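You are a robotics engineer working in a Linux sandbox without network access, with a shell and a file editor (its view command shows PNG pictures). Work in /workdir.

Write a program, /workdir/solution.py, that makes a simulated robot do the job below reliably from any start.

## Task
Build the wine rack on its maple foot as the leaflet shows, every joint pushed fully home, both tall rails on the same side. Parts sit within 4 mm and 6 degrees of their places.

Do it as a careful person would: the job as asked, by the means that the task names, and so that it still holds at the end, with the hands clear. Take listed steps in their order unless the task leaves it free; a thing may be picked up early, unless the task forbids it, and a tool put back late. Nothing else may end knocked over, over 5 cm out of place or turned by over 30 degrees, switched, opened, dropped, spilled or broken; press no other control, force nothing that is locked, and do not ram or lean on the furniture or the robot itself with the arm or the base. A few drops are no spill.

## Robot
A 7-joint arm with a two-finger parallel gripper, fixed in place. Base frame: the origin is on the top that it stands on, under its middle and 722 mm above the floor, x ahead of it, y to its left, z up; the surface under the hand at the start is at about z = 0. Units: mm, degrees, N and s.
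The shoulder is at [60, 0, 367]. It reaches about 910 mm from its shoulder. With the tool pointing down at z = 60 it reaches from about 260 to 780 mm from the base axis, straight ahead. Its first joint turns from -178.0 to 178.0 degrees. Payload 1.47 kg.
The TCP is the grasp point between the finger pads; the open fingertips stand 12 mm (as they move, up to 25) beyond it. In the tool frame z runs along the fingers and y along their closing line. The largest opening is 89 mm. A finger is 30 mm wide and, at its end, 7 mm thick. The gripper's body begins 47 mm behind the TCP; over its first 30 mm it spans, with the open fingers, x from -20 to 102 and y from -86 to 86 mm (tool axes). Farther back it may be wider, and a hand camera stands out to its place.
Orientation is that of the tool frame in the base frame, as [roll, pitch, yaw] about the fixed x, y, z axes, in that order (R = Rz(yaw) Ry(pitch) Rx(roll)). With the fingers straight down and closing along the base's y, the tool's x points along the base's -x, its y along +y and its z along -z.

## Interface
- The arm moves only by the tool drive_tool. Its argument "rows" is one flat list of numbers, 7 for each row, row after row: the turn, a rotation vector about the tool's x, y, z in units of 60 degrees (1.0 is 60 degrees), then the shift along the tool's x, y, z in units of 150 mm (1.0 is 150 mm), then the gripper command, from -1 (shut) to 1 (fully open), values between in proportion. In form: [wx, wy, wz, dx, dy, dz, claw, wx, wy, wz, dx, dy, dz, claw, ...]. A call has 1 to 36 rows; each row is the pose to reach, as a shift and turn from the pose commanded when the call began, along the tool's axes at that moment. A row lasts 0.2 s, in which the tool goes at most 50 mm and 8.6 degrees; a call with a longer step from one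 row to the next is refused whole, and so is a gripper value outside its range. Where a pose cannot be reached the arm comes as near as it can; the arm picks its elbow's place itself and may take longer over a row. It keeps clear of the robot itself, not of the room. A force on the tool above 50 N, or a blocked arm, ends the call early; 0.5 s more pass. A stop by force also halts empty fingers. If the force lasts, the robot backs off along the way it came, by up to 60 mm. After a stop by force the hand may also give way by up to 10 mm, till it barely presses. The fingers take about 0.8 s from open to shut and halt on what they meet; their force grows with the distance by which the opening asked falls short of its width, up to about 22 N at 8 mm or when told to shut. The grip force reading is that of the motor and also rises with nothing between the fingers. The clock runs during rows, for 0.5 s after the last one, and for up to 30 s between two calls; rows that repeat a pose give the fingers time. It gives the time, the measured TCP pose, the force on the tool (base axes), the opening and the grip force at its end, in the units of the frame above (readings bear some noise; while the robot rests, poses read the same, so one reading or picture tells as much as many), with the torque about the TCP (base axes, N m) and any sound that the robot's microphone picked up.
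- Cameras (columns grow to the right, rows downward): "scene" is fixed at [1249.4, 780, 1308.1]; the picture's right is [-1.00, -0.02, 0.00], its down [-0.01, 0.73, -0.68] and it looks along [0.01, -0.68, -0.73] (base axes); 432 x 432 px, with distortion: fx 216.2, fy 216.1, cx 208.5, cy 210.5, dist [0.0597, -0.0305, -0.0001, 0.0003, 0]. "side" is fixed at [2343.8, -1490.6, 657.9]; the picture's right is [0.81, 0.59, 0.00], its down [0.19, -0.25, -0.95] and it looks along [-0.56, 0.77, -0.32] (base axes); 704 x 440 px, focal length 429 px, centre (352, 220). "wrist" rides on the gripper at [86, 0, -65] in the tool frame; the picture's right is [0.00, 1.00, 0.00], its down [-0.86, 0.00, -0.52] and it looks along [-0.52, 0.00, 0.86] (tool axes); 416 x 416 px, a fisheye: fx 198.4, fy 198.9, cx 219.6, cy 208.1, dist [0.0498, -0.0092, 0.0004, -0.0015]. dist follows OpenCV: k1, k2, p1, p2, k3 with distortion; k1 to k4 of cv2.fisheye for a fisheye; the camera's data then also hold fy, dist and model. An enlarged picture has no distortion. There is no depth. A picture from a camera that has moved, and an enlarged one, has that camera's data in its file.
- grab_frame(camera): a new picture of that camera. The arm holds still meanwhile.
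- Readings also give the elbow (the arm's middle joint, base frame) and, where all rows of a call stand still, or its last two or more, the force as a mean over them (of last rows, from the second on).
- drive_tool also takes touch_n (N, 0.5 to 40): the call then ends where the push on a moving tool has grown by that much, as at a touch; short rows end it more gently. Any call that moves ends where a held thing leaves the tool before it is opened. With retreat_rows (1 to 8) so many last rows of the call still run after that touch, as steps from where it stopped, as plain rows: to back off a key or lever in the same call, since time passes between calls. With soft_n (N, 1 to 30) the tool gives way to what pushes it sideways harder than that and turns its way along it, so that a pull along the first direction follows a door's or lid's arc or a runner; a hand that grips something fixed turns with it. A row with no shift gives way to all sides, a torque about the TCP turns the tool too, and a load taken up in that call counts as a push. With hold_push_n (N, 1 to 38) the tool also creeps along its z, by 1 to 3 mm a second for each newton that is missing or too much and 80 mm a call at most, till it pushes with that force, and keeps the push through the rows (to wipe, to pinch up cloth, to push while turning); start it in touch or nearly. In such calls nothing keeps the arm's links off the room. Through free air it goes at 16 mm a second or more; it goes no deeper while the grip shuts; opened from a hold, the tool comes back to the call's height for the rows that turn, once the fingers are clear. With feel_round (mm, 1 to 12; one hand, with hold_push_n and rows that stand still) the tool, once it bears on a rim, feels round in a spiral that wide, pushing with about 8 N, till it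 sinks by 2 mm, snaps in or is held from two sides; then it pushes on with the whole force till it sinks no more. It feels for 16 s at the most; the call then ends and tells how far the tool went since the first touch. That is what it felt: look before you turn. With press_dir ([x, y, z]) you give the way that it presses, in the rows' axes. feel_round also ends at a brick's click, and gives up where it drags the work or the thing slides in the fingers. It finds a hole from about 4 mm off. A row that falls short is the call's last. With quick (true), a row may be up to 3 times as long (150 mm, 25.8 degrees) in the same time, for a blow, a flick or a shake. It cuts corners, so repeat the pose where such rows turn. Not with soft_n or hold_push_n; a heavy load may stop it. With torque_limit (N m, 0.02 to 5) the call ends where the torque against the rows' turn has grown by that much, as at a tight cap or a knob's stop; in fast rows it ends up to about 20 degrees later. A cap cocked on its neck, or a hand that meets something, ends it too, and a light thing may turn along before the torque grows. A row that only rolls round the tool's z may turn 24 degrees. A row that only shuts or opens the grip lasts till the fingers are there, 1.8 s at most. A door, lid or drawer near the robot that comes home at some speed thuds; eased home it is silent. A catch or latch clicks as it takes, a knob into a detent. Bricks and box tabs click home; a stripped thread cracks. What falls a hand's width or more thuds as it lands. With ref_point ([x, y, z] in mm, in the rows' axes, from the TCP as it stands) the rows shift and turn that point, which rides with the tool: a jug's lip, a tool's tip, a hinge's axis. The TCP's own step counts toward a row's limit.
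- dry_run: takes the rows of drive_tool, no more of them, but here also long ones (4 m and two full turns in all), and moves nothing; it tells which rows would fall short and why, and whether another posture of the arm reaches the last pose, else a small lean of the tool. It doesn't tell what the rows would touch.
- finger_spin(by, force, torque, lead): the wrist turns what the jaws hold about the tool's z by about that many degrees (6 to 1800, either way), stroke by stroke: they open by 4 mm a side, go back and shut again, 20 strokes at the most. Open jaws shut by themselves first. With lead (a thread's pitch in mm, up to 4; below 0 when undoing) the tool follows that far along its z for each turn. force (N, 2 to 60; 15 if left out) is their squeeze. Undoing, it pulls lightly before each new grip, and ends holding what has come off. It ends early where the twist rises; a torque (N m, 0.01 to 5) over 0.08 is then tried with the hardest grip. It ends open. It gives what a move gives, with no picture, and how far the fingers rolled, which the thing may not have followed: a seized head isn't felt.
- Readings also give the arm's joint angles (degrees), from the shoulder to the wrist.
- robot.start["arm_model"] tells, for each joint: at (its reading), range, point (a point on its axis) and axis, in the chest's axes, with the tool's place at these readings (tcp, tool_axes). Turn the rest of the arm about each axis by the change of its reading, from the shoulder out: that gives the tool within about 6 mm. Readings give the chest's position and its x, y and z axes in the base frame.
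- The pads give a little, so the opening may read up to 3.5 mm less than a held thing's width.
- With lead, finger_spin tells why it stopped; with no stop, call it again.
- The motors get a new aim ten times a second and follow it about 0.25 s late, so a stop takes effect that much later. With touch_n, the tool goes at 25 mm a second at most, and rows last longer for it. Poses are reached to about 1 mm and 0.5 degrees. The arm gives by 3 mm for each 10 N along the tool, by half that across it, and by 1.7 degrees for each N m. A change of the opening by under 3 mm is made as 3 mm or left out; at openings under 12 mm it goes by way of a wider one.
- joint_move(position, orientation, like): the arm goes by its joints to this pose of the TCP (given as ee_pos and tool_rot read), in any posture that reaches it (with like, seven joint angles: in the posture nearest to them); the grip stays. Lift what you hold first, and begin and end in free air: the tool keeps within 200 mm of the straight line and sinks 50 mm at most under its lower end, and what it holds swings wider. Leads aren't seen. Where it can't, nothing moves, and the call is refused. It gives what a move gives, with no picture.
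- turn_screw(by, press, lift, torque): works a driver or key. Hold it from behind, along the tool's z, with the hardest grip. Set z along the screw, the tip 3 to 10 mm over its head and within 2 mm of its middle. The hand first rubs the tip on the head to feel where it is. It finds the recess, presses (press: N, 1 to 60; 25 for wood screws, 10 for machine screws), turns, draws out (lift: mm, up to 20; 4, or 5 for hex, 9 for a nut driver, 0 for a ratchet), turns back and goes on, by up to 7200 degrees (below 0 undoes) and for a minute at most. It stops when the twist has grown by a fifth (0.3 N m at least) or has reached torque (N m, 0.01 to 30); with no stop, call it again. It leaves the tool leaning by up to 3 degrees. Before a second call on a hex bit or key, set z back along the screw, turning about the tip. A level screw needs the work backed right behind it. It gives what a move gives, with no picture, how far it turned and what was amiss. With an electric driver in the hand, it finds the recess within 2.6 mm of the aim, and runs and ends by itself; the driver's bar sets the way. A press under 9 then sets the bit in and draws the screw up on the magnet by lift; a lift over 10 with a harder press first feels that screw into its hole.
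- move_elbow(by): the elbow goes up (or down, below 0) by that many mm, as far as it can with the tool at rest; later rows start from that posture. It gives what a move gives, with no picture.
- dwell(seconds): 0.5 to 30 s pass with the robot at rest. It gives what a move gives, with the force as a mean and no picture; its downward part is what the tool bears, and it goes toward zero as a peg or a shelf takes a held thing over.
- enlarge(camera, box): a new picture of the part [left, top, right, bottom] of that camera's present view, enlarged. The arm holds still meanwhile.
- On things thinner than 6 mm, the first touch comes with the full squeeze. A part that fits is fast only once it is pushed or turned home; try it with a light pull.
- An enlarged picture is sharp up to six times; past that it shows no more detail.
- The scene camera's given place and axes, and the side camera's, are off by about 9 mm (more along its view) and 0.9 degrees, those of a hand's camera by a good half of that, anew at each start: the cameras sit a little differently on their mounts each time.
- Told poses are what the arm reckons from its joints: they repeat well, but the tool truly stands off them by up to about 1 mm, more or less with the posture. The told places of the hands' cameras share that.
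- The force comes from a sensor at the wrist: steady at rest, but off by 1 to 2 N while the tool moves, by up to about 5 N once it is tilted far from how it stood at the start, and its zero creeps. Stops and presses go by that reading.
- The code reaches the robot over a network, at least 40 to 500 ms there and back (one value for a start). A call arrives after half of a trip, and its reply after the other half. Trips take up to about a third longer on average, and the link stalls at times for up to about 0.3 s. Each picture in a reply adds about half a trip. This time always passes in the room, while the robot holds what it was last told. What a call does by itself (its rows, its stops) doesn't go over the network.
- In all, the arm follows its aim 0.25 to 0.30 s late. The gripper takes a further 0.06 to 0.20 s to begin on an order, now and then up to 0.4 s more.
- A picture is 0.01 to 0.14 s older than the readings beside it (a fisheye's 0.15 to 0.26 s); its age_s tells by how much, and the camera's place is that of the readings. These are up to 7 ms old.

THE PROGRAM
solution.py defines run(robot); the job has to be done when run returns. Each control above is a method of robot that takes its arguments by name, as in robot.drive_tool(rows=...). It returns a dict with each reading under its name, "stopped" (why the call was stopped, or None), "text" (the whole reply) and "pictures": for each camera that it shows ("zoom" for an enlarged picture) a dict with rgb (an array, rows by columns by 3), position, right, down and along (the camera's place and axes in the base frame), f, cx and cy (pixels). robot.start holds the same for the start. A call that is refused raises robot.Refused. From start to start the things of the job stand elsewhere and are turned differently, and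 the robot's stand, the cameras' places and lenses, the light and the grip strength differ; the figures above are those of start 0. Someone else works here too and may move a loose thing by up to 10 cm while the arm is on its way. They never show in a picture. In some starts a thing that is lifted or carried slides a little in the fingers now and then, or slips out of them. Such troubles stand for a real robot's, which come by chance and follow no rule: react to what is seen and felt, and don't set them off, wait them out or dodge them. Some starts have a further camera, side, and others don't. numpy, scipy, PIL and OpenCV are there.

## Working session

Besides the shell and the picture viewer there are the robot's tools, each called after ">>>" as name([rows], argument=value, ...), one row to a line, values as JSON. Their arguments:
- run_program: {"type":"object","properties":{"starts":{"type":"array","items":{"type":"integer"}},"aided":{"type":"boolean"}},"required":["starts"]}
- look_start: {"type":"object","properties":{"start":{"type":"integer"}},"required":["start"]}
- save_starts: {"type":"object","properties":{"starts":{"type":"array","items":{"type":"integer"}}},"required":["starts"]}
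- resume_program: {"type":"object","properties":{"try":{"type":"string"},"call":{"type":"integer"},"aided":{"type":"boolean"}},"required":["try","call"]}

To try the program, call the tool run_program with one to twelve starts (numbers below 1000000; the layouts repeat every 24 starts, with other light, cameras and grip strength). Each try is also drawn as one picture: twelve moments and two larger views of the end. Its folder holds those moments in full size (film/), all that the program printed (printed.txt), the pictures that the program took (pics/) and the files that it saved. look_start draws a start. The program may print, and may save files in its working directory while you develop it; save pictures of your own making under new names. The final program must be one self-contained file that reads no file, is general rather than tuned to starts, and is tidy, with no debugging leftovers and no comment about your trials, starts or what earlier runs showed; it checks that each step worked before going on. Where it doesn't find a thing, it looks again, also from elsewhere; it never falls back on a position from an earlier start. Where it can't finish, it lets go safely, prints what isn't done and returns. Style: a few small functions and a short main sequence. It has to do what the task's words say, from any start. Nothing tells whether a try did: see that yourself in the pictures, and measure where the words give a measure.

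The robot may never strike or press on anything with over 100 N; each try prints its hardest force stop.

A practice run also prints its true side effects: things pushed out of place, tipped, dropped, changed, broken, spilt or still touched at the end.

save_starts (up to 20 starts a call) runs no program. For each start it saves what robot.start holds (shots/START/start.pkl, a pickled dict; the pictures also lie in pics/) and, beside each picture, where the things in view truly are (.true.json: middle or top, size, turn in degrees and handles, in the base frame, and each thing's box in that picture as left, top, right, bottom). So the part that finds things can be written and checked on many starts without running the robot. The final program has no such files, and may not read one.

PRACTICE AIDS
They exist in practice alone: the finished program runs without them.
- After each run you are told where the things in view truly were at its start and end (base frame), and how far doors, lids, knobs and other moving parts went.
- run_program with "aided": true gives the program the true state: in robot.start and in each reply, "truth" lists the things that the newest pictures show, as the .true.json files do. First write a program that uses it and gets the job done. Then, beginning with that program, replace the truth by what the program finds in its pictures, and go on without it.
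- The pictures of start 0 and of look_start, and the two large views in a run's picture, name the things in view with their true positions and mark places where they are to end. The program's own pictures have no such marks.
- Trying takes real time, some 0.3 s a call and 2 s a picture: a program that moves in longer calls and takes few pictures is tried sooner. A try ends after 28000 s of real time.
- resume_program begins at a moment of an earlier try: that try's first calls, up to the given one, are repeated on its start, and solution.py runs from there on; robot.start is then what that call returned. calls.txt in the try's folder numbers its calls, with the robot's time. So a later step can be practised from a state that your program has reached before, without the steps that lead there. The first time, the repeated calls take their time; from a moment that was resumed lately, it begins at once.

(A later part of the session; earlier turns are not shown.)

```bash
cd /workdir && sed -n 860,1320p solution.py
```

```text
def sight_foot(bench, view, area):
    """The foot as a view shows it, with its x away from the robot, and the support for the less certain of its bars.
    The camera may sit nearer or farther than it is told to, so the foot is sought at several heights."""
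    def support(pose):
        return min(refine(BAR, pose @ frame(y * Y), [view], np.zeros(6), (1,)).support for y in (-BAR_Y, BAR_Y))
    matches = [match for lift in range(-32, 33, 8) for match in by_edges(FOOT, [view], area, BOARD_TOP + lift, 3)]
    poses = [refine(FOOT, pose, [view], [8, 8, 8, 0.5, 0.5, 3]).pose for pose, score in matches if score > 0.3]
    pose = max(poses, key=support, default=area[0])
    return pose @ frame(yaw=180 * ((pose[:3, 3] - bench.hand.arm.shoulder) @ pose[:3, 0] < 0)), support(pose)


def find_foot(bench):
    """Looks round from where the hand is, moving only the wrist: it turns, and then also tilts to either side."""
    hand, first = bench.hand, bench.hand.joints
    for tilt, spin in product((0, -25, 25), (0, 80, 160, 240)):
        if tilt or spin:
            hand.swing(first + [0, 0, 0, 0, tilt, 0, -np.sign(first[6]) * spin])
        view = bench.eye.wide()
        pose, support = sight_foot(bench, view, around(view.camera[:3, 3], 480))
        if support > 0.8:
            return frame([*pose[:2, 3], BOARD_TOP], heading(pose[:3, 0]))
    raise Trouble("the foot is not to be seen")


def unfolding(bench, turns):
    """Postures that bring the elbow out from under the shelf, stand the upper arm up and line up the joints."""
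    arm, now, front = bench.hand.arm, bench.hand.joints, heading(bench.site[:3, 0])
    points, axes, tool = arm.chain(now)
    idle = np.linalg.svd(np.c_[np.cross(axes, tool[:3, 3] - points), axes].T)[2][-1]

    def postures(swing, lift, turn):
        swung, bend = now + swing * idle, np.array([0, 0, 0, -1, 0, 1, 0])
        turned = np.r_[np.clip(swung[0] + turn, front - 165, 165), swung[1:]]
        return np.array([now, swung + lift * bend, turned + lift * bend, turned + 15 * bend,
                         [turned[0], 0, front - turned[0], 103, 0, 77, now[6]], [front, 12, 0, 103, 0, 65, 0]])

    def danger(joints):
        tool = arm.chain(joints)[2]
        rooms = (arm.elbow_room(joints), (inverse(arm.shelf) @ tool)[0, 3] / 2 + 20, tool[2, 3] - 235)
        return np.exp(-np.array(rooms) / 10).sum()

    def cost(path):
        dangers = [danger(joints) for a, b in zip(path, path[1:]) for joints in np.linspace(a, b, 6)]
        return sum(dangers) + np.abs(path[2] - now).sum() / 3000
    return min((postures(*way) for way in product((0, 25, -25), (0, 6), turns)), key=cost)[1:]


def unfold(bench):
    hand = bench.hand
    for turns in ((0, 15, -15, 30, -30, 45, 60, 75), (0, 15, -15), (0,)):
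        if all(np.abs(joints - hand.joints).max() < 1 or hand.swing(joints) for joints in unfolding(bench, turns)):
            return
    raise Trouble("the arm cannot unfold")


def calibrate(bench):
    """Finds how the camera sits on the hand, and the foot's exact place, from several views of the foot."""
    guess, eye, sightings = bench.foot.pose, bench.eye, []
    for turn, x, y in FOOT_VIEWS:
        yaw = heading(guess[:3, 3] - bench.hand.arm.shoulder) + turn
        bench.travel(*(downward(apply(guess, [x + out, y, 205]), yaw) for out in (0, 40, 80)))
        view = eye.wide()
        pose = sight_foot(bench, view, around(guess[:3, 3], 130))[0]
        views = [eye.close(apply(pose, [[-115, y, 26], [115, y, 26]])) for y in (-BAR_Y, BAR_Y)]
        pose, support, _ = refine(FOOT, pose, views, [3, 3, 3, 1, 1, 1], (2, 1, 1))
        if support > 0.85:
            sightings.append((view.camera, inverse(view.camera) @ pose))
        if len(sightings) == 4:
            break
    if len(sightings) < 3:
        raise Trouble("the foot could not be measured")

    def foot(x):
        return guess @ frame([x[6], x[7], 0], x[8])

    def misfit(x):
        gaps = [between(foot(x), camera @ nudge(x[:6]) @ seen) * [1, 1, 1, 2, 2, 4] for camera, seen in sightings]
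        return np.r_[np.ravel(gaps), x[:3] / 20, x[3:6] / 3]
    fit = least_squares(misfit, np.zeros(9))
    eye.mount = nudge(fit.x[:6])
    bench.set_site(foot(fit.x))


# ---------------------------------------------------------------- finding the loose parts

KIT = {TALL: 2, LOW: 2, RUNNER: 2, POST: 4, FINIAL: 4}
STATIONS = ((30, -280), (30, -100), (100, 100), (100, 280), (-60, 200), (60, 380), (-120, 330))
HIGH_STATIONS, HIGH = ((110, -140), (-30, -70), (-30, 140), (130, 70)), 130
SEARCHED = box((-290, 260), (-490, 460), (-BOARD_TOP, 1 - BOARD_TOP))
VOXELS = (110, 190, 42)
POST_HOLES = [(x, 368, 2) for x in (-75, -5, 65, 135)]


def centred(shape, middle, roll=0, pitch=0, yaw=0):
    return frame(middle, yaw, pitch, roll) @ frame(-shape.centre)


def guesses(bench, shape, middle, angles=(0, 0, 0)):
    """Poses about a middle that look much alike in the rough: as they are, and levelled on the ground."""
    roll, pitch, yaw = angles
    if shape is FINIAL:
        turns = [(0, 0, 0)] + [(0, 90, yaw) for yaw in range(0, 360, 30)]
    elif shape is POST:
        turns = [(0, pitch, yaw), (0, pitch + 180, yaw)]
    else:
        turns = [(roll, pitch, yaw) for roll in range(0, 360, 30)]
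    grounds = set(bench.floor(skin([around(middle, 8)], 16)))
    for turn in np.array(turns):
        square = np.r_[90 * np.round(turn[:2] / 90), turn[2]]
        level = centred(shape, middle, *square)
        lowest = apply(level, shape.skin)[:, 2].min()
        if np.abs(turn - square).max() < 10:
            yield from (raised(level, ground - lowest) for ground in grounds if lowest - ground < 16)
        if shape is not FINIAL or lowest > max(grounds) + 8:
            yield from (centred(shape, middle + rise * Z, *turn) for rise in (0, -9, 9, 18))


def best_fit(shape, poses, views, others=(), play=1.5):
    """The best of several guesses at a resting part's pose, refined. play is the doubt in the height of a level one."""
    def slack(pose):
        upward = np.abs(pose[2, :3]) > 0.9995
        doubts = np.r_[np.where(upward, play, 4), np.where(upward, 15 if shape.turned else 2, play / 3)]
        return (doubts if upward.any() else np.array([4, 4, 4, 8, 8, 4])) * [1, 1, 1, 1, 1, not shape.turned]

    def ranked(starts, reaches):
        fits = (refine(shape, pose, views, slack(pose), reaches, others, shape.centre) for pose in starts)
        return sorted(fits, key=lambda fit: -fit.evidence)

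    def best_of(starts):
        return ranked([fit.pose for fit in ranked(starts, (7, 5, 3))[:5]], (2, 1, 1))[0]
    best = best_of(poses)
    leans = not shape.turned and np.abs(best.pose[2, :3]).max() < 0.99
    if leans and best.support > 0.6:  # the edges of a leaning board are easily taken for one another
        best = best_of([best.pose @ frame(roll=roll) for roll in (0, -15, 15)])
    return best


def missing(bench, shape):
    return KIT[shape] - sum(part.shape is shape for part in bench.parts)


def settled(bench, shape, pose):
    """A pose in which a part is lifted a little if it seems sunk in the ground; its box does not tell that if it is
    round and lies."""
    sunk = bench.floor(pose[:3, 3]) - apply(pose, shape.skin)[:, 2].min()
    return raised(pose, np.clip(sunk, 0, 3) * (not shape.turned or pose[2, 2] > 0.99))


def admit(bench, sightings, least):
    """Adds the best supported sightings that do not lie inside a known part."""
    for shape, (pose, support, _) in sorted(sightings, key=lambda sighting: -sighting[1].support):
        core = apply(pose, np.outer([-0.5, -0.25, 0, 0.25, 0.5], X * shape.skin[:, 0].max()) + Z * shape.height * 0.7)
        if support > least and missing(bench, shape) and clear(core, bench.others(), 2):
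            bench.parts.append(Part(shape, settled(bench, shape, pose)))


def proud_poses(slot):
    """A seat, and poses in which a part stands proud of it; a rail may do so with either end, also beside its notch."""
    poses = [raised(slot.seat, proud) for proud in (0, 6, 12, 20, 30)]
    ends = [[0, 0, 0], [0, 0, 13], [0, 10, 13], [0, -10, 13]] if slot.shape in (TALL, LOW) else []
    for a, b in permutations(np.array(ends), 2):
        _, yaw, climb = np.degrees((b - a) / (2 * BAR_Y))
        poses.append(slot.seat @ frame((a + b) / 2, yaw, -climb))
    return poses


def expected_sightings(bench, views):
    """Fits of boards that stand on their edges, of posts in their holder, and of parts in their seats."""
    area = moved_boxes(bench.site, [SEARCHED])[0]
    places = [(shape, [pose]) for shape in (TALL, LOW, RUNNER) if missing(bench, shape)
              for base in (BOARD_TOP, 0) for pose, _ in by_edges(shape, views, area, base, 5)]
    places += [(POST, [bench.site @ frame(hole)]) for hole in POST_HOLES if missing(bench, POST)]
    places += [(slot.shape, proud_poses(slot)) for slot in bench.open_slots()]
    return [(shape, best_fit(shape, poses, views, bench.others(), 0.5)) for shape, poses in places]


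def colour_ratios(bench, views, grid):
    """Green over red and blue over red at the points of a grid in each view, relative to the board's grey."""
    board = level_grid(moved_boxes(bench.site, [BOARD])[0], BOARD_TOP + 1)[::4, ::4]
    samples = [view.sample(view.project(board))[view.shows(board, bench.others())] for view in views]
    grey = np.median(np.concatenate(samples), 0)
    for view in views:
        colours = (view.sample(view.project(grid.reshape(-1, *grid.shape[-2:]))).reshape(grid.shape) + 1) / grey
        yield colours[..., 1:] / colours[..., :1]


def colour_volume(bench, views, ratios, grid, hue):
    """How well the views agree, from 0 to 1, that something unknown of a hue is at the points of a grid.
    That hue tells nothing where a known thing of the same hue, or the room beyond the table, lies behind."""
    tinted = ((ratios > hue[0]) & (ratios < hue[1])).all(-1)
    likely, volume = tinted.sum(0) > 1, np.zeros(grid.shape[:-1])
    others = STAND + bench.leaflet + bench.others()
    alike = STAND + moved_boxes(bench.site, HOLDERS) + boxes_of(part for part in bench.parts if part.shape.hue is hue)
    points, votes, seen = grid[likely], np.zeros(likely.sum()), 1
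    for view, match in zip(views, tinted[:, likely]):
        eye, shown = view.camera[:3, 3], view.shows(points, others)
        beyond = 5 * points[shown] - 4 * eye
        telling = hidden(eye, beyond, moved_boxes(bench.site, [SEARCHED])) & ~hidden(eye, beyond, alike)
        votes[shown] += np.where(match[shown], telling, -2)
        seen = seen + shown
    volume[likely] = np.maximum(votes / seen, 0)
    return volume


def identify(bench, views):
    """Finds the loose parts anew in the views: first where they were or are expected, then by their colour."""
    known, bench.parts = bench.loose(*KIT), bench.rack
    sightings = [(part.shape, best_fit(part.shape, [part.pose], views, bench.others(), 0.5)) for part in known]
    sightings += expected_sightings(bench, views)
    admit(bench, sightings, 0.75)
    corner = bench.site @ SEARCHED[0] @ frame(-SEARCHED[1])
    grid = apply(corner, VOXEL * np.moveaxis(np.indices(VOXELS), 0, -1))
    ratios = np.array(list(colour_ratios(bench, views, grid)))
    for shape in KIT:
        if count := missing(bench, shape):
            for middle, angles in by_colour(shape, colour_volume(bench, views, ratios, grid, shape.hue), count + 2):
                poses = guesses(bench, shape, apply(corner, middle), angles + Z * heading(corner[:3, 0]))
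                sightings.append((shape, best_fit(shape, poses, views, bench.others())))
            admit(bench, sightings, 0.75)
    admit(bench, sightings, 0.6)


def locate_rack(bench, views):
    """Follows the rack if it has been pushed. All its parts have a say, as a runner looks like a bar of the foot."""
    foot = bench.foot.pose

    def fit(part, at, slack):
        move = at @ inverse(foot)
        others = moved_boxes(move, boxes_of(other for other in bench.rack if other is not part))
        return refine(part.shape, move @ part.pose, views, slack, others=others)
    starts = [foot] + [pose @ frame(yaw=180 * (pose[:3, 0] @ foot[:3, 0] < 0))
                       for pose, _ in by_edges(FOOT, views, around(foot[:3, 3], 110), BOARD_TOP, 5)]
    poses = [fit(bench.foot, pose, [3, 3, 0, 0, 0, 1]).pose for pose in starts]
    supports = [np.mean([fit(part, pose, [1, 1, 0, 0, 0, 0]).support for part in bench.rack]) for pose in poses]
    pose = poses[np.argmax(supports)]
    if max(supports) > 0.65 and length(between(foot, pose)) > 2:
        for part in bench.rack:
            part.pose = pose @ inverse(foot) @ part.pose


def locate_leaflet(bench, views):
    """Finds the leaflet as a leaning sheet that is white along the inside of its border and not along the outside."""
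    def border(out):
        corners = np.array([[0, y * (SHEET[0] / 2 + out), SHEET[1] / 2 + z * (SHEET[1] / 2 + out)]
                            for y, z in ((-1, -1), (1, -1), (1, 1), (-1, 1), (-1, -1))])
        return np.concatenate([spaced(a, b, 30) for a, b in zip(corners, corners[1:])])
    borders = [border(out) for out in (-20, -6, 6, 20)]
    signs = np.concatenate([np.full(len(points), sign) for points, sign in zip(borders, (1, 1, -1, -1))])
    poses = [bench.site @ frame([x, y, -BOARD_TOP], yaw, SHEET_LEAN)
             for x, y, yaw in product(range(-280, -130, 10), range(-200, 100, 10), range(-24, 25, 4))]
    grid = np.array([apply(pose, np.concatenate(borders)) for pose in poses])
    grid[..., 2] = np.maximum(grid[..., 2], 1)
    scores = sum((np.sign(ratios[..., 1] - 0.9) * view.shows(grid, STAND)) @ signs
                 for view, ratios in zip(views, colour_ratios(bench, views, grid)))
    if scores.max() > 1.2 * len(signs):
        half, height = SHEET[0] / 2 + 10, SHEET[1] + 10
        bench.leaflet = moved_boxes(poses[scores.argmax()], [box((-250, 10), (-half, half), (0, height))])


def views_from(bench, stations, height):
    for x, y in stations:
        bench.travel(*bench.viewpoints(apply(bench.site, [x, y, height])))
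        if bench.hand.claw < 1:
            bench.hand.grip(89)
        yield bench.eye.wide()


def survey(bench):
    """Looks over the board from several sides; after setbacks or if a part is missing, also down on the rack."""
    views = list(views_from(bench, STATIONS, 0))
    locate_rack(bench, views)
    locate_leaflet(bench, views)
    identify(bench, views)
    if bench.setbacks > 1 or any(missing(bench, shape) for shape in KIT):
        views += views_from(bench, HIGH_STATIONS, HIGH)
        identify(bench, views)


# ---------------------------------------------------------------- planning grips

BACKS, LIFT, LEAN, EASY_REACH = (55, 35), 26, 16, 680
ENTRY = {TALL: 22, LOW: 22, RUNNER: 40, POST: 16, FINIAL: 14}  # how far above its seat a part begins to engage
HOVER = {TALL: 85, LOW: 85, RUNNER: 65, POST: 40, FINIAL: 40}
RACK = box((-150, 150), (-175, 175), (0, 200))
FINISHED = Shape("rack", [box((-114, 114), (-146, 146), (0, 180)), box((-70, 70), (-157, 157), (0, 192))])

Hold = namedtuple("Hold", "tools grip width")  # tool poses that hold a part alike; the tool in its frame; its width
Access = namedtuple("Access", "tool opening back swing entry")  # how the hand gets to a part or to the part's goal


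class Slot:
    """A place in the rack, given by points on the parts in other slots."""

    def __init__(self, shape, *anchors):
        self.shape, self.anchors, self.part = shape, anchors, None

    @property
    def seat(self):
        points = [apply(slot.part.pose, point) for slot, point in self.anchors]
        return frame(np.mean(points, 0), heading(points[-1] - points[0]))


def leaflet_steps(foot):
    """The slots of each of the leaflet's steps. The tall rails go on the side away from the robot."""
    base = Slot(FOOT)
    base.part = foot
    sides, ends = ((TALL, RAIL_X), (LOW, -RAIL_X)), (-BAR_Y, BAR_Y)
    lower = [Slot(shape, *((base, [x, y, 0]) for y in ends)) for shape, x in sides]
    posts = [Slot(POST, (base, [x, y, 10])) for x in (POST_X, -POST_X) for y in ends]
    runners = [Slot(RUNNER, *((base, [x, y, STOREY]) for x in (-POST_X, POST_X))) for y in ends]
    upper = [Slot(shape, *((runner, [x, 0, 0]) for runner in runners)) for shape, x in sides]
    finials = [Slot(FINIAL, (runner, [x, 0, 26])) for x in (POST_X, -POST_X) for runner in runners]
    return [lower, posts, runners, upper, finials]


def entries(shape):
    """Ways into a seat, as poses relative to it. A rail leans, dips one edge into its notches until it rests on their
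    rims, is brought up against their walls and straightens there; the other parts are led in by their chamfers."""
    if shape not in (TALL, LOW):
        return [[frame(Z * (ENTRY[shape] + 5))]]

    def dipped(side, roll, gap, depth):
        return frame([0, side * 6.3, 26], roll=-side * roll) @ frame([0, -side * (6 + gap), -13 - depth])
    stages = [(LEAN, 4.5, 2.5), *np.linspace((LEAN, -3.5, 2.3), (0, -4, 2.8), 9), (0, -4, 5), (0, 0.3, 8)]
    return [[raised(dipped(side, *stages[0]), 22)] + [dipped(side, *stage) for stage in stages] for side in (1, -1)]


def pinch(x, low, pitch=0, roll=0, width=0):
    """The tool in a part's frame: it closes along y at x, with the lowest corner of its pads at the height low."""
    tool, tip = frame(roll=roll) @ downward([0, 0, 0], 0, pitch), fingertip(width)
    spot = apply(tool, [-np.clip(pitch / 3, -7, 7), 0, tip - 8])
    corners = apply(tool, [[side * PAD_HALF, 0, tip] for side in (-1, 1)])
    return shifted(tool, [x - spot[0], -spot[1], low - corners[:, 2].min()])


def side_pinch(low, pitch):
    """A pinch from the side of a finial, with the pads just short of the ground that it lies on."""
    tilt = np.radians(abs(pitch))
    return pinch(np.sign(pitch) * (FINIAL.radius - 2.5 - 22 * np.cos(tilt) - 8 * np.sin(tilt)), low, pitch)


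def twins(bench, shape, pose, grip):
    """The tool poses at which a grip holds a part alike, those that turn the wrist least first."""
    def strain(tool):
        return abs(wrap(heading(tool[:3, 1]) + 90 - bearing)) + 500 * abs(tool[2, 1]) * shape.turned
    bearing = heading(pose[:3, 3] - bench.hand.arm.shoulder)
    tools = [pose @ frame(yaw=yaw) @ grip for yaw in range(0, 360, 15 if shape.turned else 180)]
    return sorted((tool for tool in tools if tool[2, 2] < 0.2), key=strain)


def hold_by(bench, part, grip, width):
    return Hold(twins(bench, part.shape, part.pose, grip), grip, width)


def rail_holds(bench, part, rolls, depths, places):
    """Holds on a rail's faces. The tool may be rolled against them; the pads then turn the rail square."""
    for roll, depth, (x, pitch) in product(rolls, depths, places):
        tools = twins(bench, part.shape, part.pose, pinch(x, part.shape.height - depth, pitch, roll))
        yield Hold(tools, pinch(x, part.shape.height - depth, pitch), 12 + max(abs(roll) - 10, 0) * 0.6)


def quarter_turns(part):
    """How often a board has rolled over from upright."""
    return round(heading(part.pose[2, [2, 1]]) / 90)


def across_holds(bench, part, lows, places, pitches):
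    """Holds from above on a part that lies on its side or on its back."""
    shape = part.shape
    turn = frame(pitch=90) if shape.turned else frame(roll=-90 * quarter_turns(part))
    _, width, depth = np.ptp(shape.skin @ turn[:3, :3], axis=0)
    for low, pitch, x, yaw in product(lows, pitches, places, (0, 180)):
        grip = frame(shape.centre) @ turn @ frame(yaw=yaw) @ pinch(x, low - depth / 2, pitch, 0, width)
        yield hold_by(bench, part, grip, width)


def firm_holds(bench, part):
    """Holds with which a part can be fitted, the best first."""
    shape = part.shape
    if shape is POST:
        if not part.upright:
            yield from across_holds(bench, part, (2.5, 5), (0, 20, -20), (45, -45, 30, -30, 15, -15, 0))
        yield from (hold_by(bench, part, pinch(0, 115, pitch), 10) for pitch in (0, -15, 15, -30, 30, -45, 45))
    elif shape is FINIAL and part.upright:
        for x, pitch in product((0, 6, -6), (0, -10, 15, -20, 25, -30, 35, 45)):
            yield hold_by(bench, part, pinch(x, 3, pitch), 24)
    elif shape is FINIAL:
        yield from (hold_by(bench, part, side_pinch(3.5, pitch), 24) for pitch in (70, 80, 90, -70, -80, -90, 60, -60))
    elif shape is RUNNER:
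        for low, x, pitch in product((4, 14, 17), (0, 25, -25), (0, -15, 15, -30, 30)):
            yield hold_by(bench, part, pinch(x, low, pitch), 24)
    elif part.upright:
        rolls = (0, 6, -6, 11, -11, 16.5, -16.5, 19, -19)
        yield from rail_holds(bench, part, rolls[:5], (36, 28), ((0, 0), (0, 15), (0, -15), (0, 35), (-42, 35)))
        yield from rail_holds(bench, part, rolls, (20, 14), ((42, 0), (-42, 0), (-42, 32)))
    else:
        yield from rail_holds(bench, part, (0, 15, -15, 30, -30, 45, -45), (22,), product((42, -42), (0, 30, -30)))


def rough_holds(bench, part):
    """Holds that will do to move a part aside as it is: a board by an end, a finial by its dome or as it lies."""
    if part.upright:
        if part.shape in (TALL, LOW):
            yield from rail_holds(bench, part, (0, 5, -5, 9, -9), (22,), product((42, -42, 132, -132), (0, 15, 32)))
        yield from firm_holds(bench, part)
        for x, pitch in product((55, -55, 90, -90), (0, -15, 15, -30, 30)) if part.shape is RUNNER else ():
            yield hold_by(bench, part, pinch(x, 4, pitch), 24)
        for pitch in (0, -10, 15, -20, 25, -30, 35, 45) if part.shape is FINIAL else ():
            yield hold_by(bench, part, pinch(0, 14.5, pitch), 24)
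    elif part.shape is FINIAL:
        body = apply(part.pose, FINIAL.surface[0].reshape(-1, 3))
        for (low, yaw), pitch in product(((3, 0), (7, 7.5)), (0, -10, -20, -25, -30, 15, 30, 40, 50)):
            for tool in twins(bench, FINIAL, frame(part.middle - Z * FINIAL.radius, yaw), pinch(0, low, pitch)):
                yield Hold([tool], inverse(part.pose) @ tool, 2 * np.abs((body - part.middle) @ tool[:3, 1]).max())
    else:
        places = (0, 25, -25, 50, -50) if part.shape in (POST, RUNNER) else (42, -42)
        yield from across_holds(bench, part, (2.5, 4.5, 7), places, (0, 15, -15, 30, -30))


def room_for(bench, part, width, poses):
    """The widest of some openings with which the hand is free at all the poses, and a swing of the elbow with which
    the arm reaches them; or None."""
    obstacles, arm = bench.obstacles(part), bench.hand.arm

    def free(points, margin):
        return all(clear(apply(pose, points), obstacles, margin) for pose in poses)
    margins = {round(width) + more: margin for more, margin in ((16, 2), (10, 2), (6, 2), (4, 1))}
    openings = (opening for opening, margin in margins.items() if free(finger_skin(opening), margin))
    swings = (swing for swing in bench.swings if all(arm.posture(pose, swing) is not None for pose in poses))
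    return next(zip(openings, swings), None) if free(BODY_SKIN, 7) else None


def lift_off(tool, back):
    return [raised(tool, LIFT), raised(backed(tool, back - LIFT), LIFT)]


def way_in(bench, part, hold):
    """How the hand can take a part with a hold and lift it from under nothing, or None."""
    above = boxes_of(other for other in bench.parts if other.middle[2] > part.middle[2])
    for back, tool in product(BACKS, hold.tools):
        lifted = lift_off(tool, back)
        room = room_for(bench, part, hold.width, [backed(tool, back), tool, *lifted])
        if room and all(clear(apply(pose @ inverse(hold.grip), part.shape.skin), above, 0.5) for pose in lifted):
            return Access(tool, room[0], back, room[1], None)
    return None


def way_out(bench, part, hold, goals, ways):
    """How the hand can bring a part to one of the goals by one of the ways, and leave it there, or None."""
    for goal in goals:
        for back, tool, entry in product(BACKS, twins(bench, part.shape, goal, hold.grip), ways):
            poses = [raised(tool, HOVER[part.shape]), backed(tool, back), tool]
            poses += [tool @ inverse(hold.grip) @ pose @ hold.grip for pose in entry[:2]]
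            if room := room_for(bench, part, hold.width, poses):
                return Access(tool, room[0], back, room[1], entry)
    return None


def routes_exist(bench, part, hold, taking, leaving):
    """Whether the hand can get to a part, and from there to the part's goal."""
    laden, posture = copy(bench), bench.hand.arm.posture
```

```bash
cd /workdir && sed -n 1320,1780p solution.py
```

```text
    laden, posture = copy(bench), bench.hand.arm.posture
    laden.held, laden.in_hand = part, inverse(hold.grip)
    near = posture(backed(taking.tool, taking.back), taking.swing)
    lifted = posture(lift_off(taking.tool, taking.back)[1], taking.swing)
    hover = posture(raised(leaving.tool, HOVER[part.shape]), leaving.swing)
    return bench.route(bench.hand.joints, near, taking.opening) and laden.route(lifted, hover, hold.width)


def plans(bench, part, holds, goals, ways=([],)):
    """The holds with which a part can be brought to one of the goals, each with its way in and out."""
    for hold in holds if goals else ():
        taking = way_in(bench, part, hold)
        leaving = taking and way_out(bench, part, hold, goals, ways)
        if leaving and routes_exist(bench, part, hold, taking, leaving):
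            yield part, hold, taking, leaving


def free_spots(bench, part, lift=0, roll=0, pitch=0):
    """Poses on the board for a part that is turned so, away from the rack and from where it is; the best first."""
    shape, shoulder, spots = part.shape, bench.hand.arm.shoulder, []
    rest, obstacles = centred(shape, 0 * Z, roll, pitch), bench.others(part) + moved_boxes(bench.foot.pose, [RACK])
    if shape is POST and not pitch:
        holes = [bench.site @ frame(hole) for hole in POST_HOLES]
        return [hole for hole in holes if clear(apply(hole, POST.skin), obstacles, 10)]
    if abs(rest[2, 2] - part.pose[2, 2]) < 0.2 and part is not bench.held:
        obstacles += part.boxes
    rest = raised(rest, lift - apply(rest, shape.skin)[:, 2].min())
    holders, side = moved_boxes(bench.site, HOLDERS), apply(inverse(bench.site), part.middle)[1]
    yaws = (0, 45, -45, 90, -90) if pitch else (0,) if shape.turned else (0, 90, 180, -90)
    for x, y, yaw in product(range(-30, 121, 30), range(-335, 340, 14), yaws):
        at = apply(bench.site, [x, y, 0])
        spot = frame(at, yaw + heading(at - shoulder if shape.turned else bench.site[:3, 0])) @ rest
        points = apply(spot, shape.skin)
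        if bench.floor(points).all() and clear(points, holders, 30 if shape is FINIAL else 1 if lift else 5):
            room, across = distances(points, obstacles, 60).min(), shape.turned and y * side < 0
            if room > 12:
                spots.append((abs(length((at - shoulder)[:2]) - 450) / 10 + abs(yaw) / 50 + 25 * across - room, spot))
    return [spot for _, spot in sorted(spots, key=lambda scored: scored[0])[:30]]


def lying_spots(bench, part):
    """Free spots for a part that stays on its side; a board is let go a little above them, clear of the holders."""
    if part.shape.turned:
        return free_spots(bench, part, pitch=90)
    return free_spots(bench, part, 11.5, 90 * abs(quarter_turns(part)))


def perches(bench, part, slot):
    """Poses in which a rail lies flat across the bars of its slot, where it can be taken by its faces and fitted."""
    later, spots = copy(bench), []
    for y, yaw, roll in product((0, 20, -20, 40, -40, 60, -60), (0, 15, -15), (90, -90)):
        middle = np.r_[bench.foot.pose[:2, 3], slot.seat[2, 3] + 33] + y * slot.seat[:3, 1]
        perched = Part(part.shape, centred(part.shape, middle, roll, 0, heading(slot.seat[:3, 0]) + yaw))
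        later.parts = [perched if other is part else other for other in bench.parts]
        if len(spots) < 4 and clear(perched.skin + 5 * Z, bench.others(part), 5):
            if any(plans(later, perched, firm_holds(later, perched), [slot.seat], entries(part.shape))):
                spots.append(perched.pose)
    return spots


def plans_aside(bench, part):
    """Plans that put a part down at a free spot: upright or nearer to it if that can be done, or else as it lies."""
    shape, turns = part.shape, quarter_turns(part)
    if part.upright:
        yield from plans(bench, part, rough_holds(bench, part), free_spots(bench, part))
        return
    if shape is FINIAL:  # the pads reach a little below its base
        tipping = (hold_by(bench, part, side_pinch(-2, pitch), 24) for pitch in (60, 50, 65))
        yield from plans(bench, part, tipping, free_spots(bench, part, 5))
    if shape is RUNNER and turns:  # let go on its edge, it falls onto the next face
        shallow = across_holds(bench, part, (13,), (0, 25, -25), (0, 15, -15, 30, -30))
        yield from plans(bench, part, shallow, free_spots(bench, part, 6, 90 * abs(turns) - 55))
    if not shape.turned:
        yield from plans(bench, part, firm_holds(bench, part), free_spots(bench, part))
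    yield from plans(bench, part, rough_holds(bench, part), lying_spots(bench, part))


def plans_to_fit(bench, slots):
    """Plans that fill one of the slots. A part that has fallen over gets the first choice of them.
    From a shallow hold an upper rail could droop into the rack, so that is left until something else has been tried."""
    shape, far_side = slots[0].shape, apply(bench.site, 200 * X)
    wary = shape in (TALL, LOW) and slots[0].seat[2, 3] > STOREY and not (bench.parked or bench.setbacks)
    for part in sorted(bench.loose(shape), key=lambda part: (part.upright, length(part.middle - far_side))):
        strays = boxes_of(other for other in bench.loose(*KIT) if other is not part)
        seats = [slot.seat for slot in slots if clear(apply(slot.seat, shape.skin), strays, 1)]
        holds = (hold for hold in firm_holds(bench, part) if not wary or hold.grip[2, 3] < shape.height + 2)
        yield from plans(bench, part, holds, seats, entries(shape))


def plans_to_clear(bench, slots):
    """Plans that move a wanted part to a handier place, or else a part that is close to it or to its seat."""
    slot, wanted = slots[0], bench.loose(slots[0].shape)
    if slot.shape in (TALL, LOW) and wanted and not any(part.upright for part in wanted):
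        yield from plans(bench, wanted[0], rough_holds(bench, wanted[0]), perches(bench, wanted[0], slot))
    crowded = moved_boxes(slot.seat, slot.shape.boxes) + boxes_of(wanted)
    gaps = {part: distances(part.skin, crowded, 90).min() + 3 * part.upright for part in bench.loose(*KIT)}
    moves = {part: sum(length(part.middle - at) < 30 for at in bench.parked) for part in gaps}
    for part in sorted(gaps, key=lambda part: gaps[part] + 20 * moves[part]):
        if part in wanted or (gaps[part] < 90 and moves[part] <= bench.setbacks // 2):
            yield from plans_aside(bench, part)


def awkwardness(bench, part, shift):
    """How close a shifted part is to the things that stand round it, and how far out of easy reach."""
    things, ground = bench.others(part) + moved_boxes(bench.site, HOLDERS) + bench.leaflet, part.skin[:, 2].min()
    standing = [(middle, half) for middle, half in things if middle[2, 3] + np.abs(middle[2, :3]) @ half > ground + 3]
    beyond = max(length((part.middle + shift - bench.hand.arm.shoulder)[:2]) - EASY_REACH, 0)
    return np.sum((20 - distances(part.skin + shift, standing, 20)) ** 3) + 100 * beyond ** 2


def easing_shifts(bench, part):
    """Shifts that leave a part much less awkward and do not take it off the board."""
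    ways = [way for way in radials(15) if bench.floor(part.middle + 60 * way) >= bench.floor(part.middle)]
    shifts = [far * way for far, way in product((20, 40), ways)]
    shifts.sort(key=lambda shift: sum(awkwardness(bench, part, share * shift) for share in (0.25, 0.5, 0.75, 1)))
    return [shift for shift in shifts[:4] if awkwardness(bench, part, shift) < 0.6 * awkwardness(bench, part, 0 * Z)]


def plans_to_drag(bench, slots):
    """Plans that draw a wanted part out of an awkward spot, or a part away from it, under the shut fingers."""
    wanted, flat = boxes_of(bench.loose(slots[0].shape)), (p for p in bench.loose(*KIT) if np.ptp(p.skin[:, 2]) < 45)
    for part in (part for part in flat if not clear(part.skin, wanted, 15)):
        for shift, pitch, turn in product(easing_shifts(bench, part), (0, 20, -20, 35, -35), (0, 180, 90, -90)):
            tool = frame([*part.middle[:2], part.skin[:, 2].max()], heading(shift) + turn) @ pinch(0, 0, pitch)
            ends = [tool, shifted(tool, shift)]
            if room := room_for(bench, part, 0, ends + [backed(end, BACKS[0]) for end in ends]):
                yield part, *ends, room[1]


def plans_ahead(bench, slots):
    """Plans that move those parts away, before the posts go in, which the finished rack would shut in."""
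    later, finished = copy(bench), Part(FINISHED, bench.foot.pose)
    for part in bench.loose(FINIAL, TALL, LOW) if slots[0].shape in (POST, RUNNER) else ():
        later.parts, near = [part, finished], not clear(part.skin, finished.boxes, 150)
        if near and not any(way_in(later, part, hold) for hold in rough_holds(later, part)):
            yield from plans_aside(bench, part)


# ---------------------------------------------------------------- taking a part and fitting it

SEARCH = ((0, 0), (-2, 0), (2, 0), (-1, 2), (-1, -2), (1, 2), (1, -2), (-4, 0), (4, 0))  # where a seat is tried
PATIENCE = 11  # setbacks in a row


def features(part):
    """Groups of points that enlarged pictures of a part should take in."""
    points = part.shape.skin
    if part.shape.turned or (part.shape is RUNNER and part.fitted):
        return [apply(part.pose, points)]
    along = points[:, int(part.shape is FOOT)]
    return [apply(part.pose, points[side * along > 0.55 * along.max()]) for side in (-1, 1)]


def look_at(bench, *parts):
    bench.hand.rest()
    return [bench.eye.close(points) for part in parts for points in features(part)]


def inspect(bench, part):
    """Measures a loose part from where the hand is. Tells whether it is near to how it was thought to be."""
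    shape, before, views, others = part.shape, part.pose, look_at(bench, part), bench.others(part)
    pose, support, _ = best_fit(shape, [before], views, others)
    if shape is FINIAL and (support < 0.8 or not part.upright):
        pose, support, _ = best_fit(shape, [before, *guesses(bench, shape, part.middle)], views, others)
    if support < 0.62:
        raise Trouble(f"a {shape.name} is not where it was")
    part.pose = settled(bench, shape, pose) @ frame(yaw=-between(before, pose)[5]) if shape.turned else pose
    return length(pose[:3, 3] - before[:3, 3]) < 6 and pose[:3, 2] @ before[:3, 2] > 0.985


def check_grip(bench):
    if bench.hand.width < 5:
        raise Trouble(f"a {bench.held.shape.name} is not in the fingers")


def pull_up(hand, idle):
    """Lifts what the fingers hold; where it sticks, by a steady pull that yields sideways. Tells whether it came."""
    start = hand.aim[2, 3]
    hand.move(raised(hand.aim, LIFT), touch_n=10, rest=2)
    for _ in range(70):
        pull, risen = hand.force - idle, hand.pose[2, 3] - start
        if risen > LIFT - 4 and length(pull) < 6:
            return True
        if risen > LIFT + 25:
            break
        step = np.minimum((pull + 15 * Z) * [0.15, 0.15, 0.45], [4, 4, hand.pose[2, 3] + 10 - hand.aim[2, 3]])
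        hand.move(shifted(hand.aim, step), pace=4, rest=2)
    return False


def take(bench, part, hold, taking):
    """Takes a part and lifts it. Tells whether it did, or whether a close look calls for another plan."""
    hand, on_part = bench.hand, inverse(part.pose) @ taking.tool
    hand.grip(taking.opening)
    bench.travel(backed(taking.tool, taking.back), swings=[taking.swing])
    if not inspect(bench, part):
        return False
    tool = part.pose @ on_part
    hand.move(backed(tool, taking.back - 5))
    if hand.move(tool, touch_n=6) and length(between(tool, hand.pose)[:3]) > 3:
        hand.move(backed(tool, taking.back))
        raise Trouble(f"the fingers met something on their way to a {part.shape.name}")
    idle = hand.force
    hand.grip(0)
    if not pull_up(hand, idle):
        hand.move(tool, touch_n=6)
        hand.grip(taking.opening)
        hand.move(backed(hand.aim, taking.back))
        raise Trouble(f"a {part.shape.name} is caught where it stands")
    bench.held, bench.in_hand, bench.hold = part, inverse(hold.grip), hold
    free, high = lift_off(tool, taking.back)
    hand.move(free, pace=12)
    if not (part.shape.turned and bench.pass_by(shifted(high, bench.inward(high[:3, 3])))):
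        hand.move(high, pace=12)
    check_grip(bench)
    return True


def measure_load(bench, views):
    """Finds how the held part sits in the fingers; it may have slid down or turned between the pads."""
    part, flat = bench.held, 0.3 * (not bench.held.shape.turned)
    pivot = apply(inverse(bench.in_hand), [0, 0, fingertip(0) - 10])
    fit = refine(part.shape, part.pose, views, [1, 1, 1, 0.2, 0.1, flat], pivot=pivot)
    tilts = np.array([0, -1, 1, -2, 2]) * (12 if part.shape is FINIAL else 3)
    poses = [raised(part.pose, -drop) @ frame(pivot, pitch=tilt) @ frame(-pivot)
             for drop, tilt in product(range(0, 25, 4), tilts)]
    slid = max((refine(part.shape, pose, views, [2, 1, 3, 0.2, 3, flat], pivot=pivot) for pose in poses),
               key=lambda fit: fit.evidence)
    pose, support, _ = slid if slid.support > fit.support + 0.06 else fit
    if support < 0.6:
        bench.sag = HOVER[part.shape] - 12
        raise Trouble(f"a {part.shape.name} does not sit in the fingers as it should")
    part.pose, bench.in_hand = pose, inverse(bench.hand.pose) @ pose


def measure_supports(bench, supports, views):
    """Finds what the held part is to sit on; the rest of the rack goes with that."""
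    seen = {}
    for below in supports:
        others = bench.others(below) + bench.held.boxes
        pose, support, _ = refine(below.shape, below.pose, views, [1.5, 1.5, 0.7, 0.1, 0.1, 0.5], others=others)
        if support > 0.6:
            seen[below] = pose
    if not seen:
        raise Trouble("the rack is not where it was")
    drift = np.mean([pose[:3, 3] - below.pose[:3, 3] for below, pose in seen.items()], 0) * [1, 1, 0]
    for part in bench.rack:
        part.pose = seen.get(part, shifted(part.pose, drift))


def measure(bench, slot):
    """Measures the held part and its seat in the same pictures. Gives the seat, turned as the part is."""
    check_grip(bench)
    part, supports = bench.held, list({anchor.part: None for anchor, _ in slot.anchors})
    part.pose = bench.hand.pose @ bench.in_hand
    views = look_at(bench, part, *supports)
    measure_load(bench, views)
    measure_supports(bench, supports, views)
    turn = wrap(heading(part.pose[:3, 0]) - heading(slot.seat[:3, 0]))
    return slot.seat @ frame(yaw=turn if part.shape.turned else 180 * round(turn / 180))


def feel_down(hand, pose, beyond, force, pace=30):
    """Goes down through a pose until the push has grown by a force. Gives how far above the pose the tool ends."""
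    hand.move(raised(pose, -beyond), pace=pace, touch_n=force)
    return hand.pose[2, 3] - pose[2, 3]


def engage(hand, shape, goal, stages):
    """Feels the held part into its seat through the stages of its entry. Gives the goal as felt; None after a miss."""
    if stages:
        high = feel_down(hand, stages[0], 12, 8)
        if high > 9:
            return None
        goal = raised(goal, high)
        hand.move(*(raised(pose, high) for pose in stages), touch_n=14)
    gap = feel_down(hand, goal, 3, 6, pace=1.5) if shape.turned else feel_down(hand, goal, 6, 9)
    return goal if gap < (4 if shape.turned else ENTRY[shape] - 5) else None


def lower_into(bench, seat, entry):
    """Lowers the held part into a seat and pushes it home, or lifts it after a miss. Tells whether it went in."""
    hand, shape, grip = bench.hand, bench.held.shape, inverse(bench.in_hand)
    goal, above, *stages = (seat @ pose @ grip for pose in (np.eye(4), *entry))
    hand.move(above, pace=15, rest=1)
    if (goal := engage(hand, shape, goal, stages)) is None:
        hand.move(raised(hand.aim, above[2, 3] - hand.aim[2, 3]), pace=8)
        return False
    gap = feel_down(hand, goal, 11, 12)
    hand.move(raised(goal, gap))
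    # A jammed board could take the rack along if it were drawn out; rocked between loose fingers, it drops in.
    if gap > 2.5 and not shape.turned:
        hand.grip(hand.width + 4)
        hand.move(*(hand.aim @ frame(side * Y) for side in (5, -5, 7, -7, 0)), pace=1.5)
    return True


def insert(bench, slot, leaving):
    hover = raised(leaving.tool, HOVER[slot.shape])
    bench.carry(hover, leaving.swing)
    for shift in SEARCH:
        seat = measure(bench, slot)
        if (seat @ inverse(bench.in_hand))[:3, 2] @ leaving.tool[:3, 2] < 0.99:
            raise Trouble(f"a {slot.shape.name} has turned in the fingers")
        if lower_into(bench, seat @ frame([*shift, 0]), leaving.entry):
            return
        bench.hand.move(hover, pace=15)
    raise Trouble(f"a {slot.shape.name} does not go in")


def release(bench, leaving):
    hand, part = bench.hand, bench.held
    part.pose, bench.held = hand.pose @ bench.in_hand, None
    hand.grip(leaving.opening)
    hand.move(backed(hand.aim, leaving.back), pace=20)


def verify(bench, slot, part):
    """Looks whether a part sits in its slot. One that stands proud stays loose, to be fitted again."""
    if part.shape in (TALL, LOW):
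        bench.travel(*bench.viewpoints(part.middle))
    seat, views = slot.seat, look_at(bench, part)
    slack = [1, 1, 2, 0.5, 1, 0.5 * (not part.shape.turned)]
    fits = [refine(part.shape, pose, views, slack, others=bench.others(part)) for pose in proud_poses(slot)]
    pose, support, _ = max(fits, key=lambda fit: fit.support + 0.1 * (fit is fits[0]))
    if support < 0.6:
        raise Trouble(f"a {part.shape.name} is not in its place")
    offset = np.abs(apply(pose, part.shape.skin) - apply(seat, part.shape.skin)).max()
    if offset < 3 and (support > 0.84 or part.shape is not FINIAL):
        part.pose, part.fitted, slot.part = seat, True, part
        bench.setbacks, bench.parked = 0, []
    else:
        part.pose, bench.setbacks = pose, bench.setbacks + 1


def set_down(bench, leaving):
    """Puts the held part down at a free spot, by touch."""
    hand, part = bench.hand, bench.held
    bench.carry(raised(leaving.tool, HOVER[part.shape]), leaving.swing)
    check_grip(bench)
    hand.move(raised(leaving.tool, 30), pace=15)
    hand.move(raised(leaving.tool, -3), touch_n=4)
    release(bench, leaving)
    bench.parked.append(part.middle)


def assemble(bench, part, hold, taking, leaving):
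    if take(bench, part, hold, taking):
        goal = leaving.tool @ bench.in_hand
        slot = min(bench.open_slots(), key=lambda slot: length(slot.seat[:3, 3] - goal[:3, 3]))
        insert(bench, slot, leaving)
        release(bench, leaving)
        verify(bench, slot, part)


def park(bench, part, hold, taking, leaving):
    if take(bench, part, hold, taking):
        set_down(bench, leaving)
        inspect(bench, part)


def drag(bench, part, start, end, swing):
    hand = bench.hand
    hand.grip(0)
    bench.travel(backed(start, BACKS[0]), swings=[swing])
    if hand.move(start, raised(start, -8), touch_n=4):
        hand.move(shifted(hand.aim, (end - start)[:3, 3]), pace=3, hold_push_n=5)
        hand.aim = hand.pose
    hand.move(backed(hand.aim, BACKS[0]), pace=8)
    bench.parked.append(part.middle)
    survey(bench)


def choose(bench):
    """What to do next and its plan: fill an open slot, or make room for that. After setbacks it tries other grips."""
    shapes = [slot.shape for slot in bench.open_slots()]
    shape = min(shapes, key=lambda shape: any(part.upright for part in bench.loose(shape)))
    slots = [slot for slot in bench.open_slots() if slot.shape is shape]
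    options = ((park, plans_ahead), (assemble, plans_to_fit), (park, plans_to_clear), (drag, plans_to_drag))
    for (action, planner), bench.swings in product(options, (SWINGS[:1], SWINGS)):
        if found := list(islice(planner(bench, slots), bench.setbacks // 2 + 1)):
            return action, found[-1]
    raise Trouble(f"no {shape.name} is to be had")


def advance(bench):
    action, plan = choose(bench)
    action(bench, *plan)


def empty_hand(bench):
    """Gets the hand clear, and puts down what it still holds."""
    bench.hand.rest()
    bench.held = bench.held if bench.hand.width > 5 else None
    bench.back_away()
    if bench.held:
        part, hold = bench.held, bench.hold._replace(grip=inverse(bench.in_hand))
        spots = free_spots(bench, part) + lying_spots(bench, part)
        leaving = way_out(bench, part, hold, [raised(spot, drop) for drop in (0, 5, 10, 20) for spot in spots], [[]])
        if not leaving:
            raise Trouble(f"there is no place to put down a {part.shape.name}")
        set_down(bench, leaving)


def build(bench):
    """Fills the slots step by step. After any trouble it frees the hand and looks at everything anew."""
    in_doubt = True
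    for _ in range(80):
        if not bench.open_slots() or bench.setbacks > PATIENCE or len(bench.parked) > 8:
            break
        try:
            if in_doubt:
                empty_hand(bench)
                survey(bench)
            in_doubt = False
            advance(bench)
        except Trouble as trouble:
            print("Trying again:", trouble)
            in_doubt, bench.setbacks = True, bench.setbacks + 1


def withdraw(bench):
    """Frees the hand and takes it well clear of the rack."""
    empty_hand(bench)
    bench.travel(*(pose for height in (150, 60) for pose in bench.viewpoints(apply(bench.site, height * Z))))


def let_go(bench):
    """Lowers what the hand holds until it rests on something, opens the fingers and draws them back."""
    hand = bench.hand
    if bench.held:
        hand.move(raised(hand.aim, -hand.aim[2, 3]), touch_n=4)
        hand.grip(hand.width + 12)
        hand.move(backed(hand.aim, BACKS[0]), touch_n=8)


def report(bench):
    fitted = [part.shape for part in bench.rack]
    left = [f"{KIT[shape] - fitted.count(shape)} x {shape.name}" for shape in KIT if fitted.count(shape) < KIT[shape]]
    print("Not fitted: " + ", ".join(left) if left else "The rack is built.")


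def run(robot):
    bench = Bench(robot)
    try:
        bench.set_site(find_foot(bench))
        unfold(bench)
        calibrate(bench)
        bench.steps = leaflet_steps(bench.foot)
        build(bench)
        withdraw(bench)
    except (Trouble, robot.Refused) as trouble:
        print("Giving up:", trouble)
        let_go(bench)
    report(bench)
```

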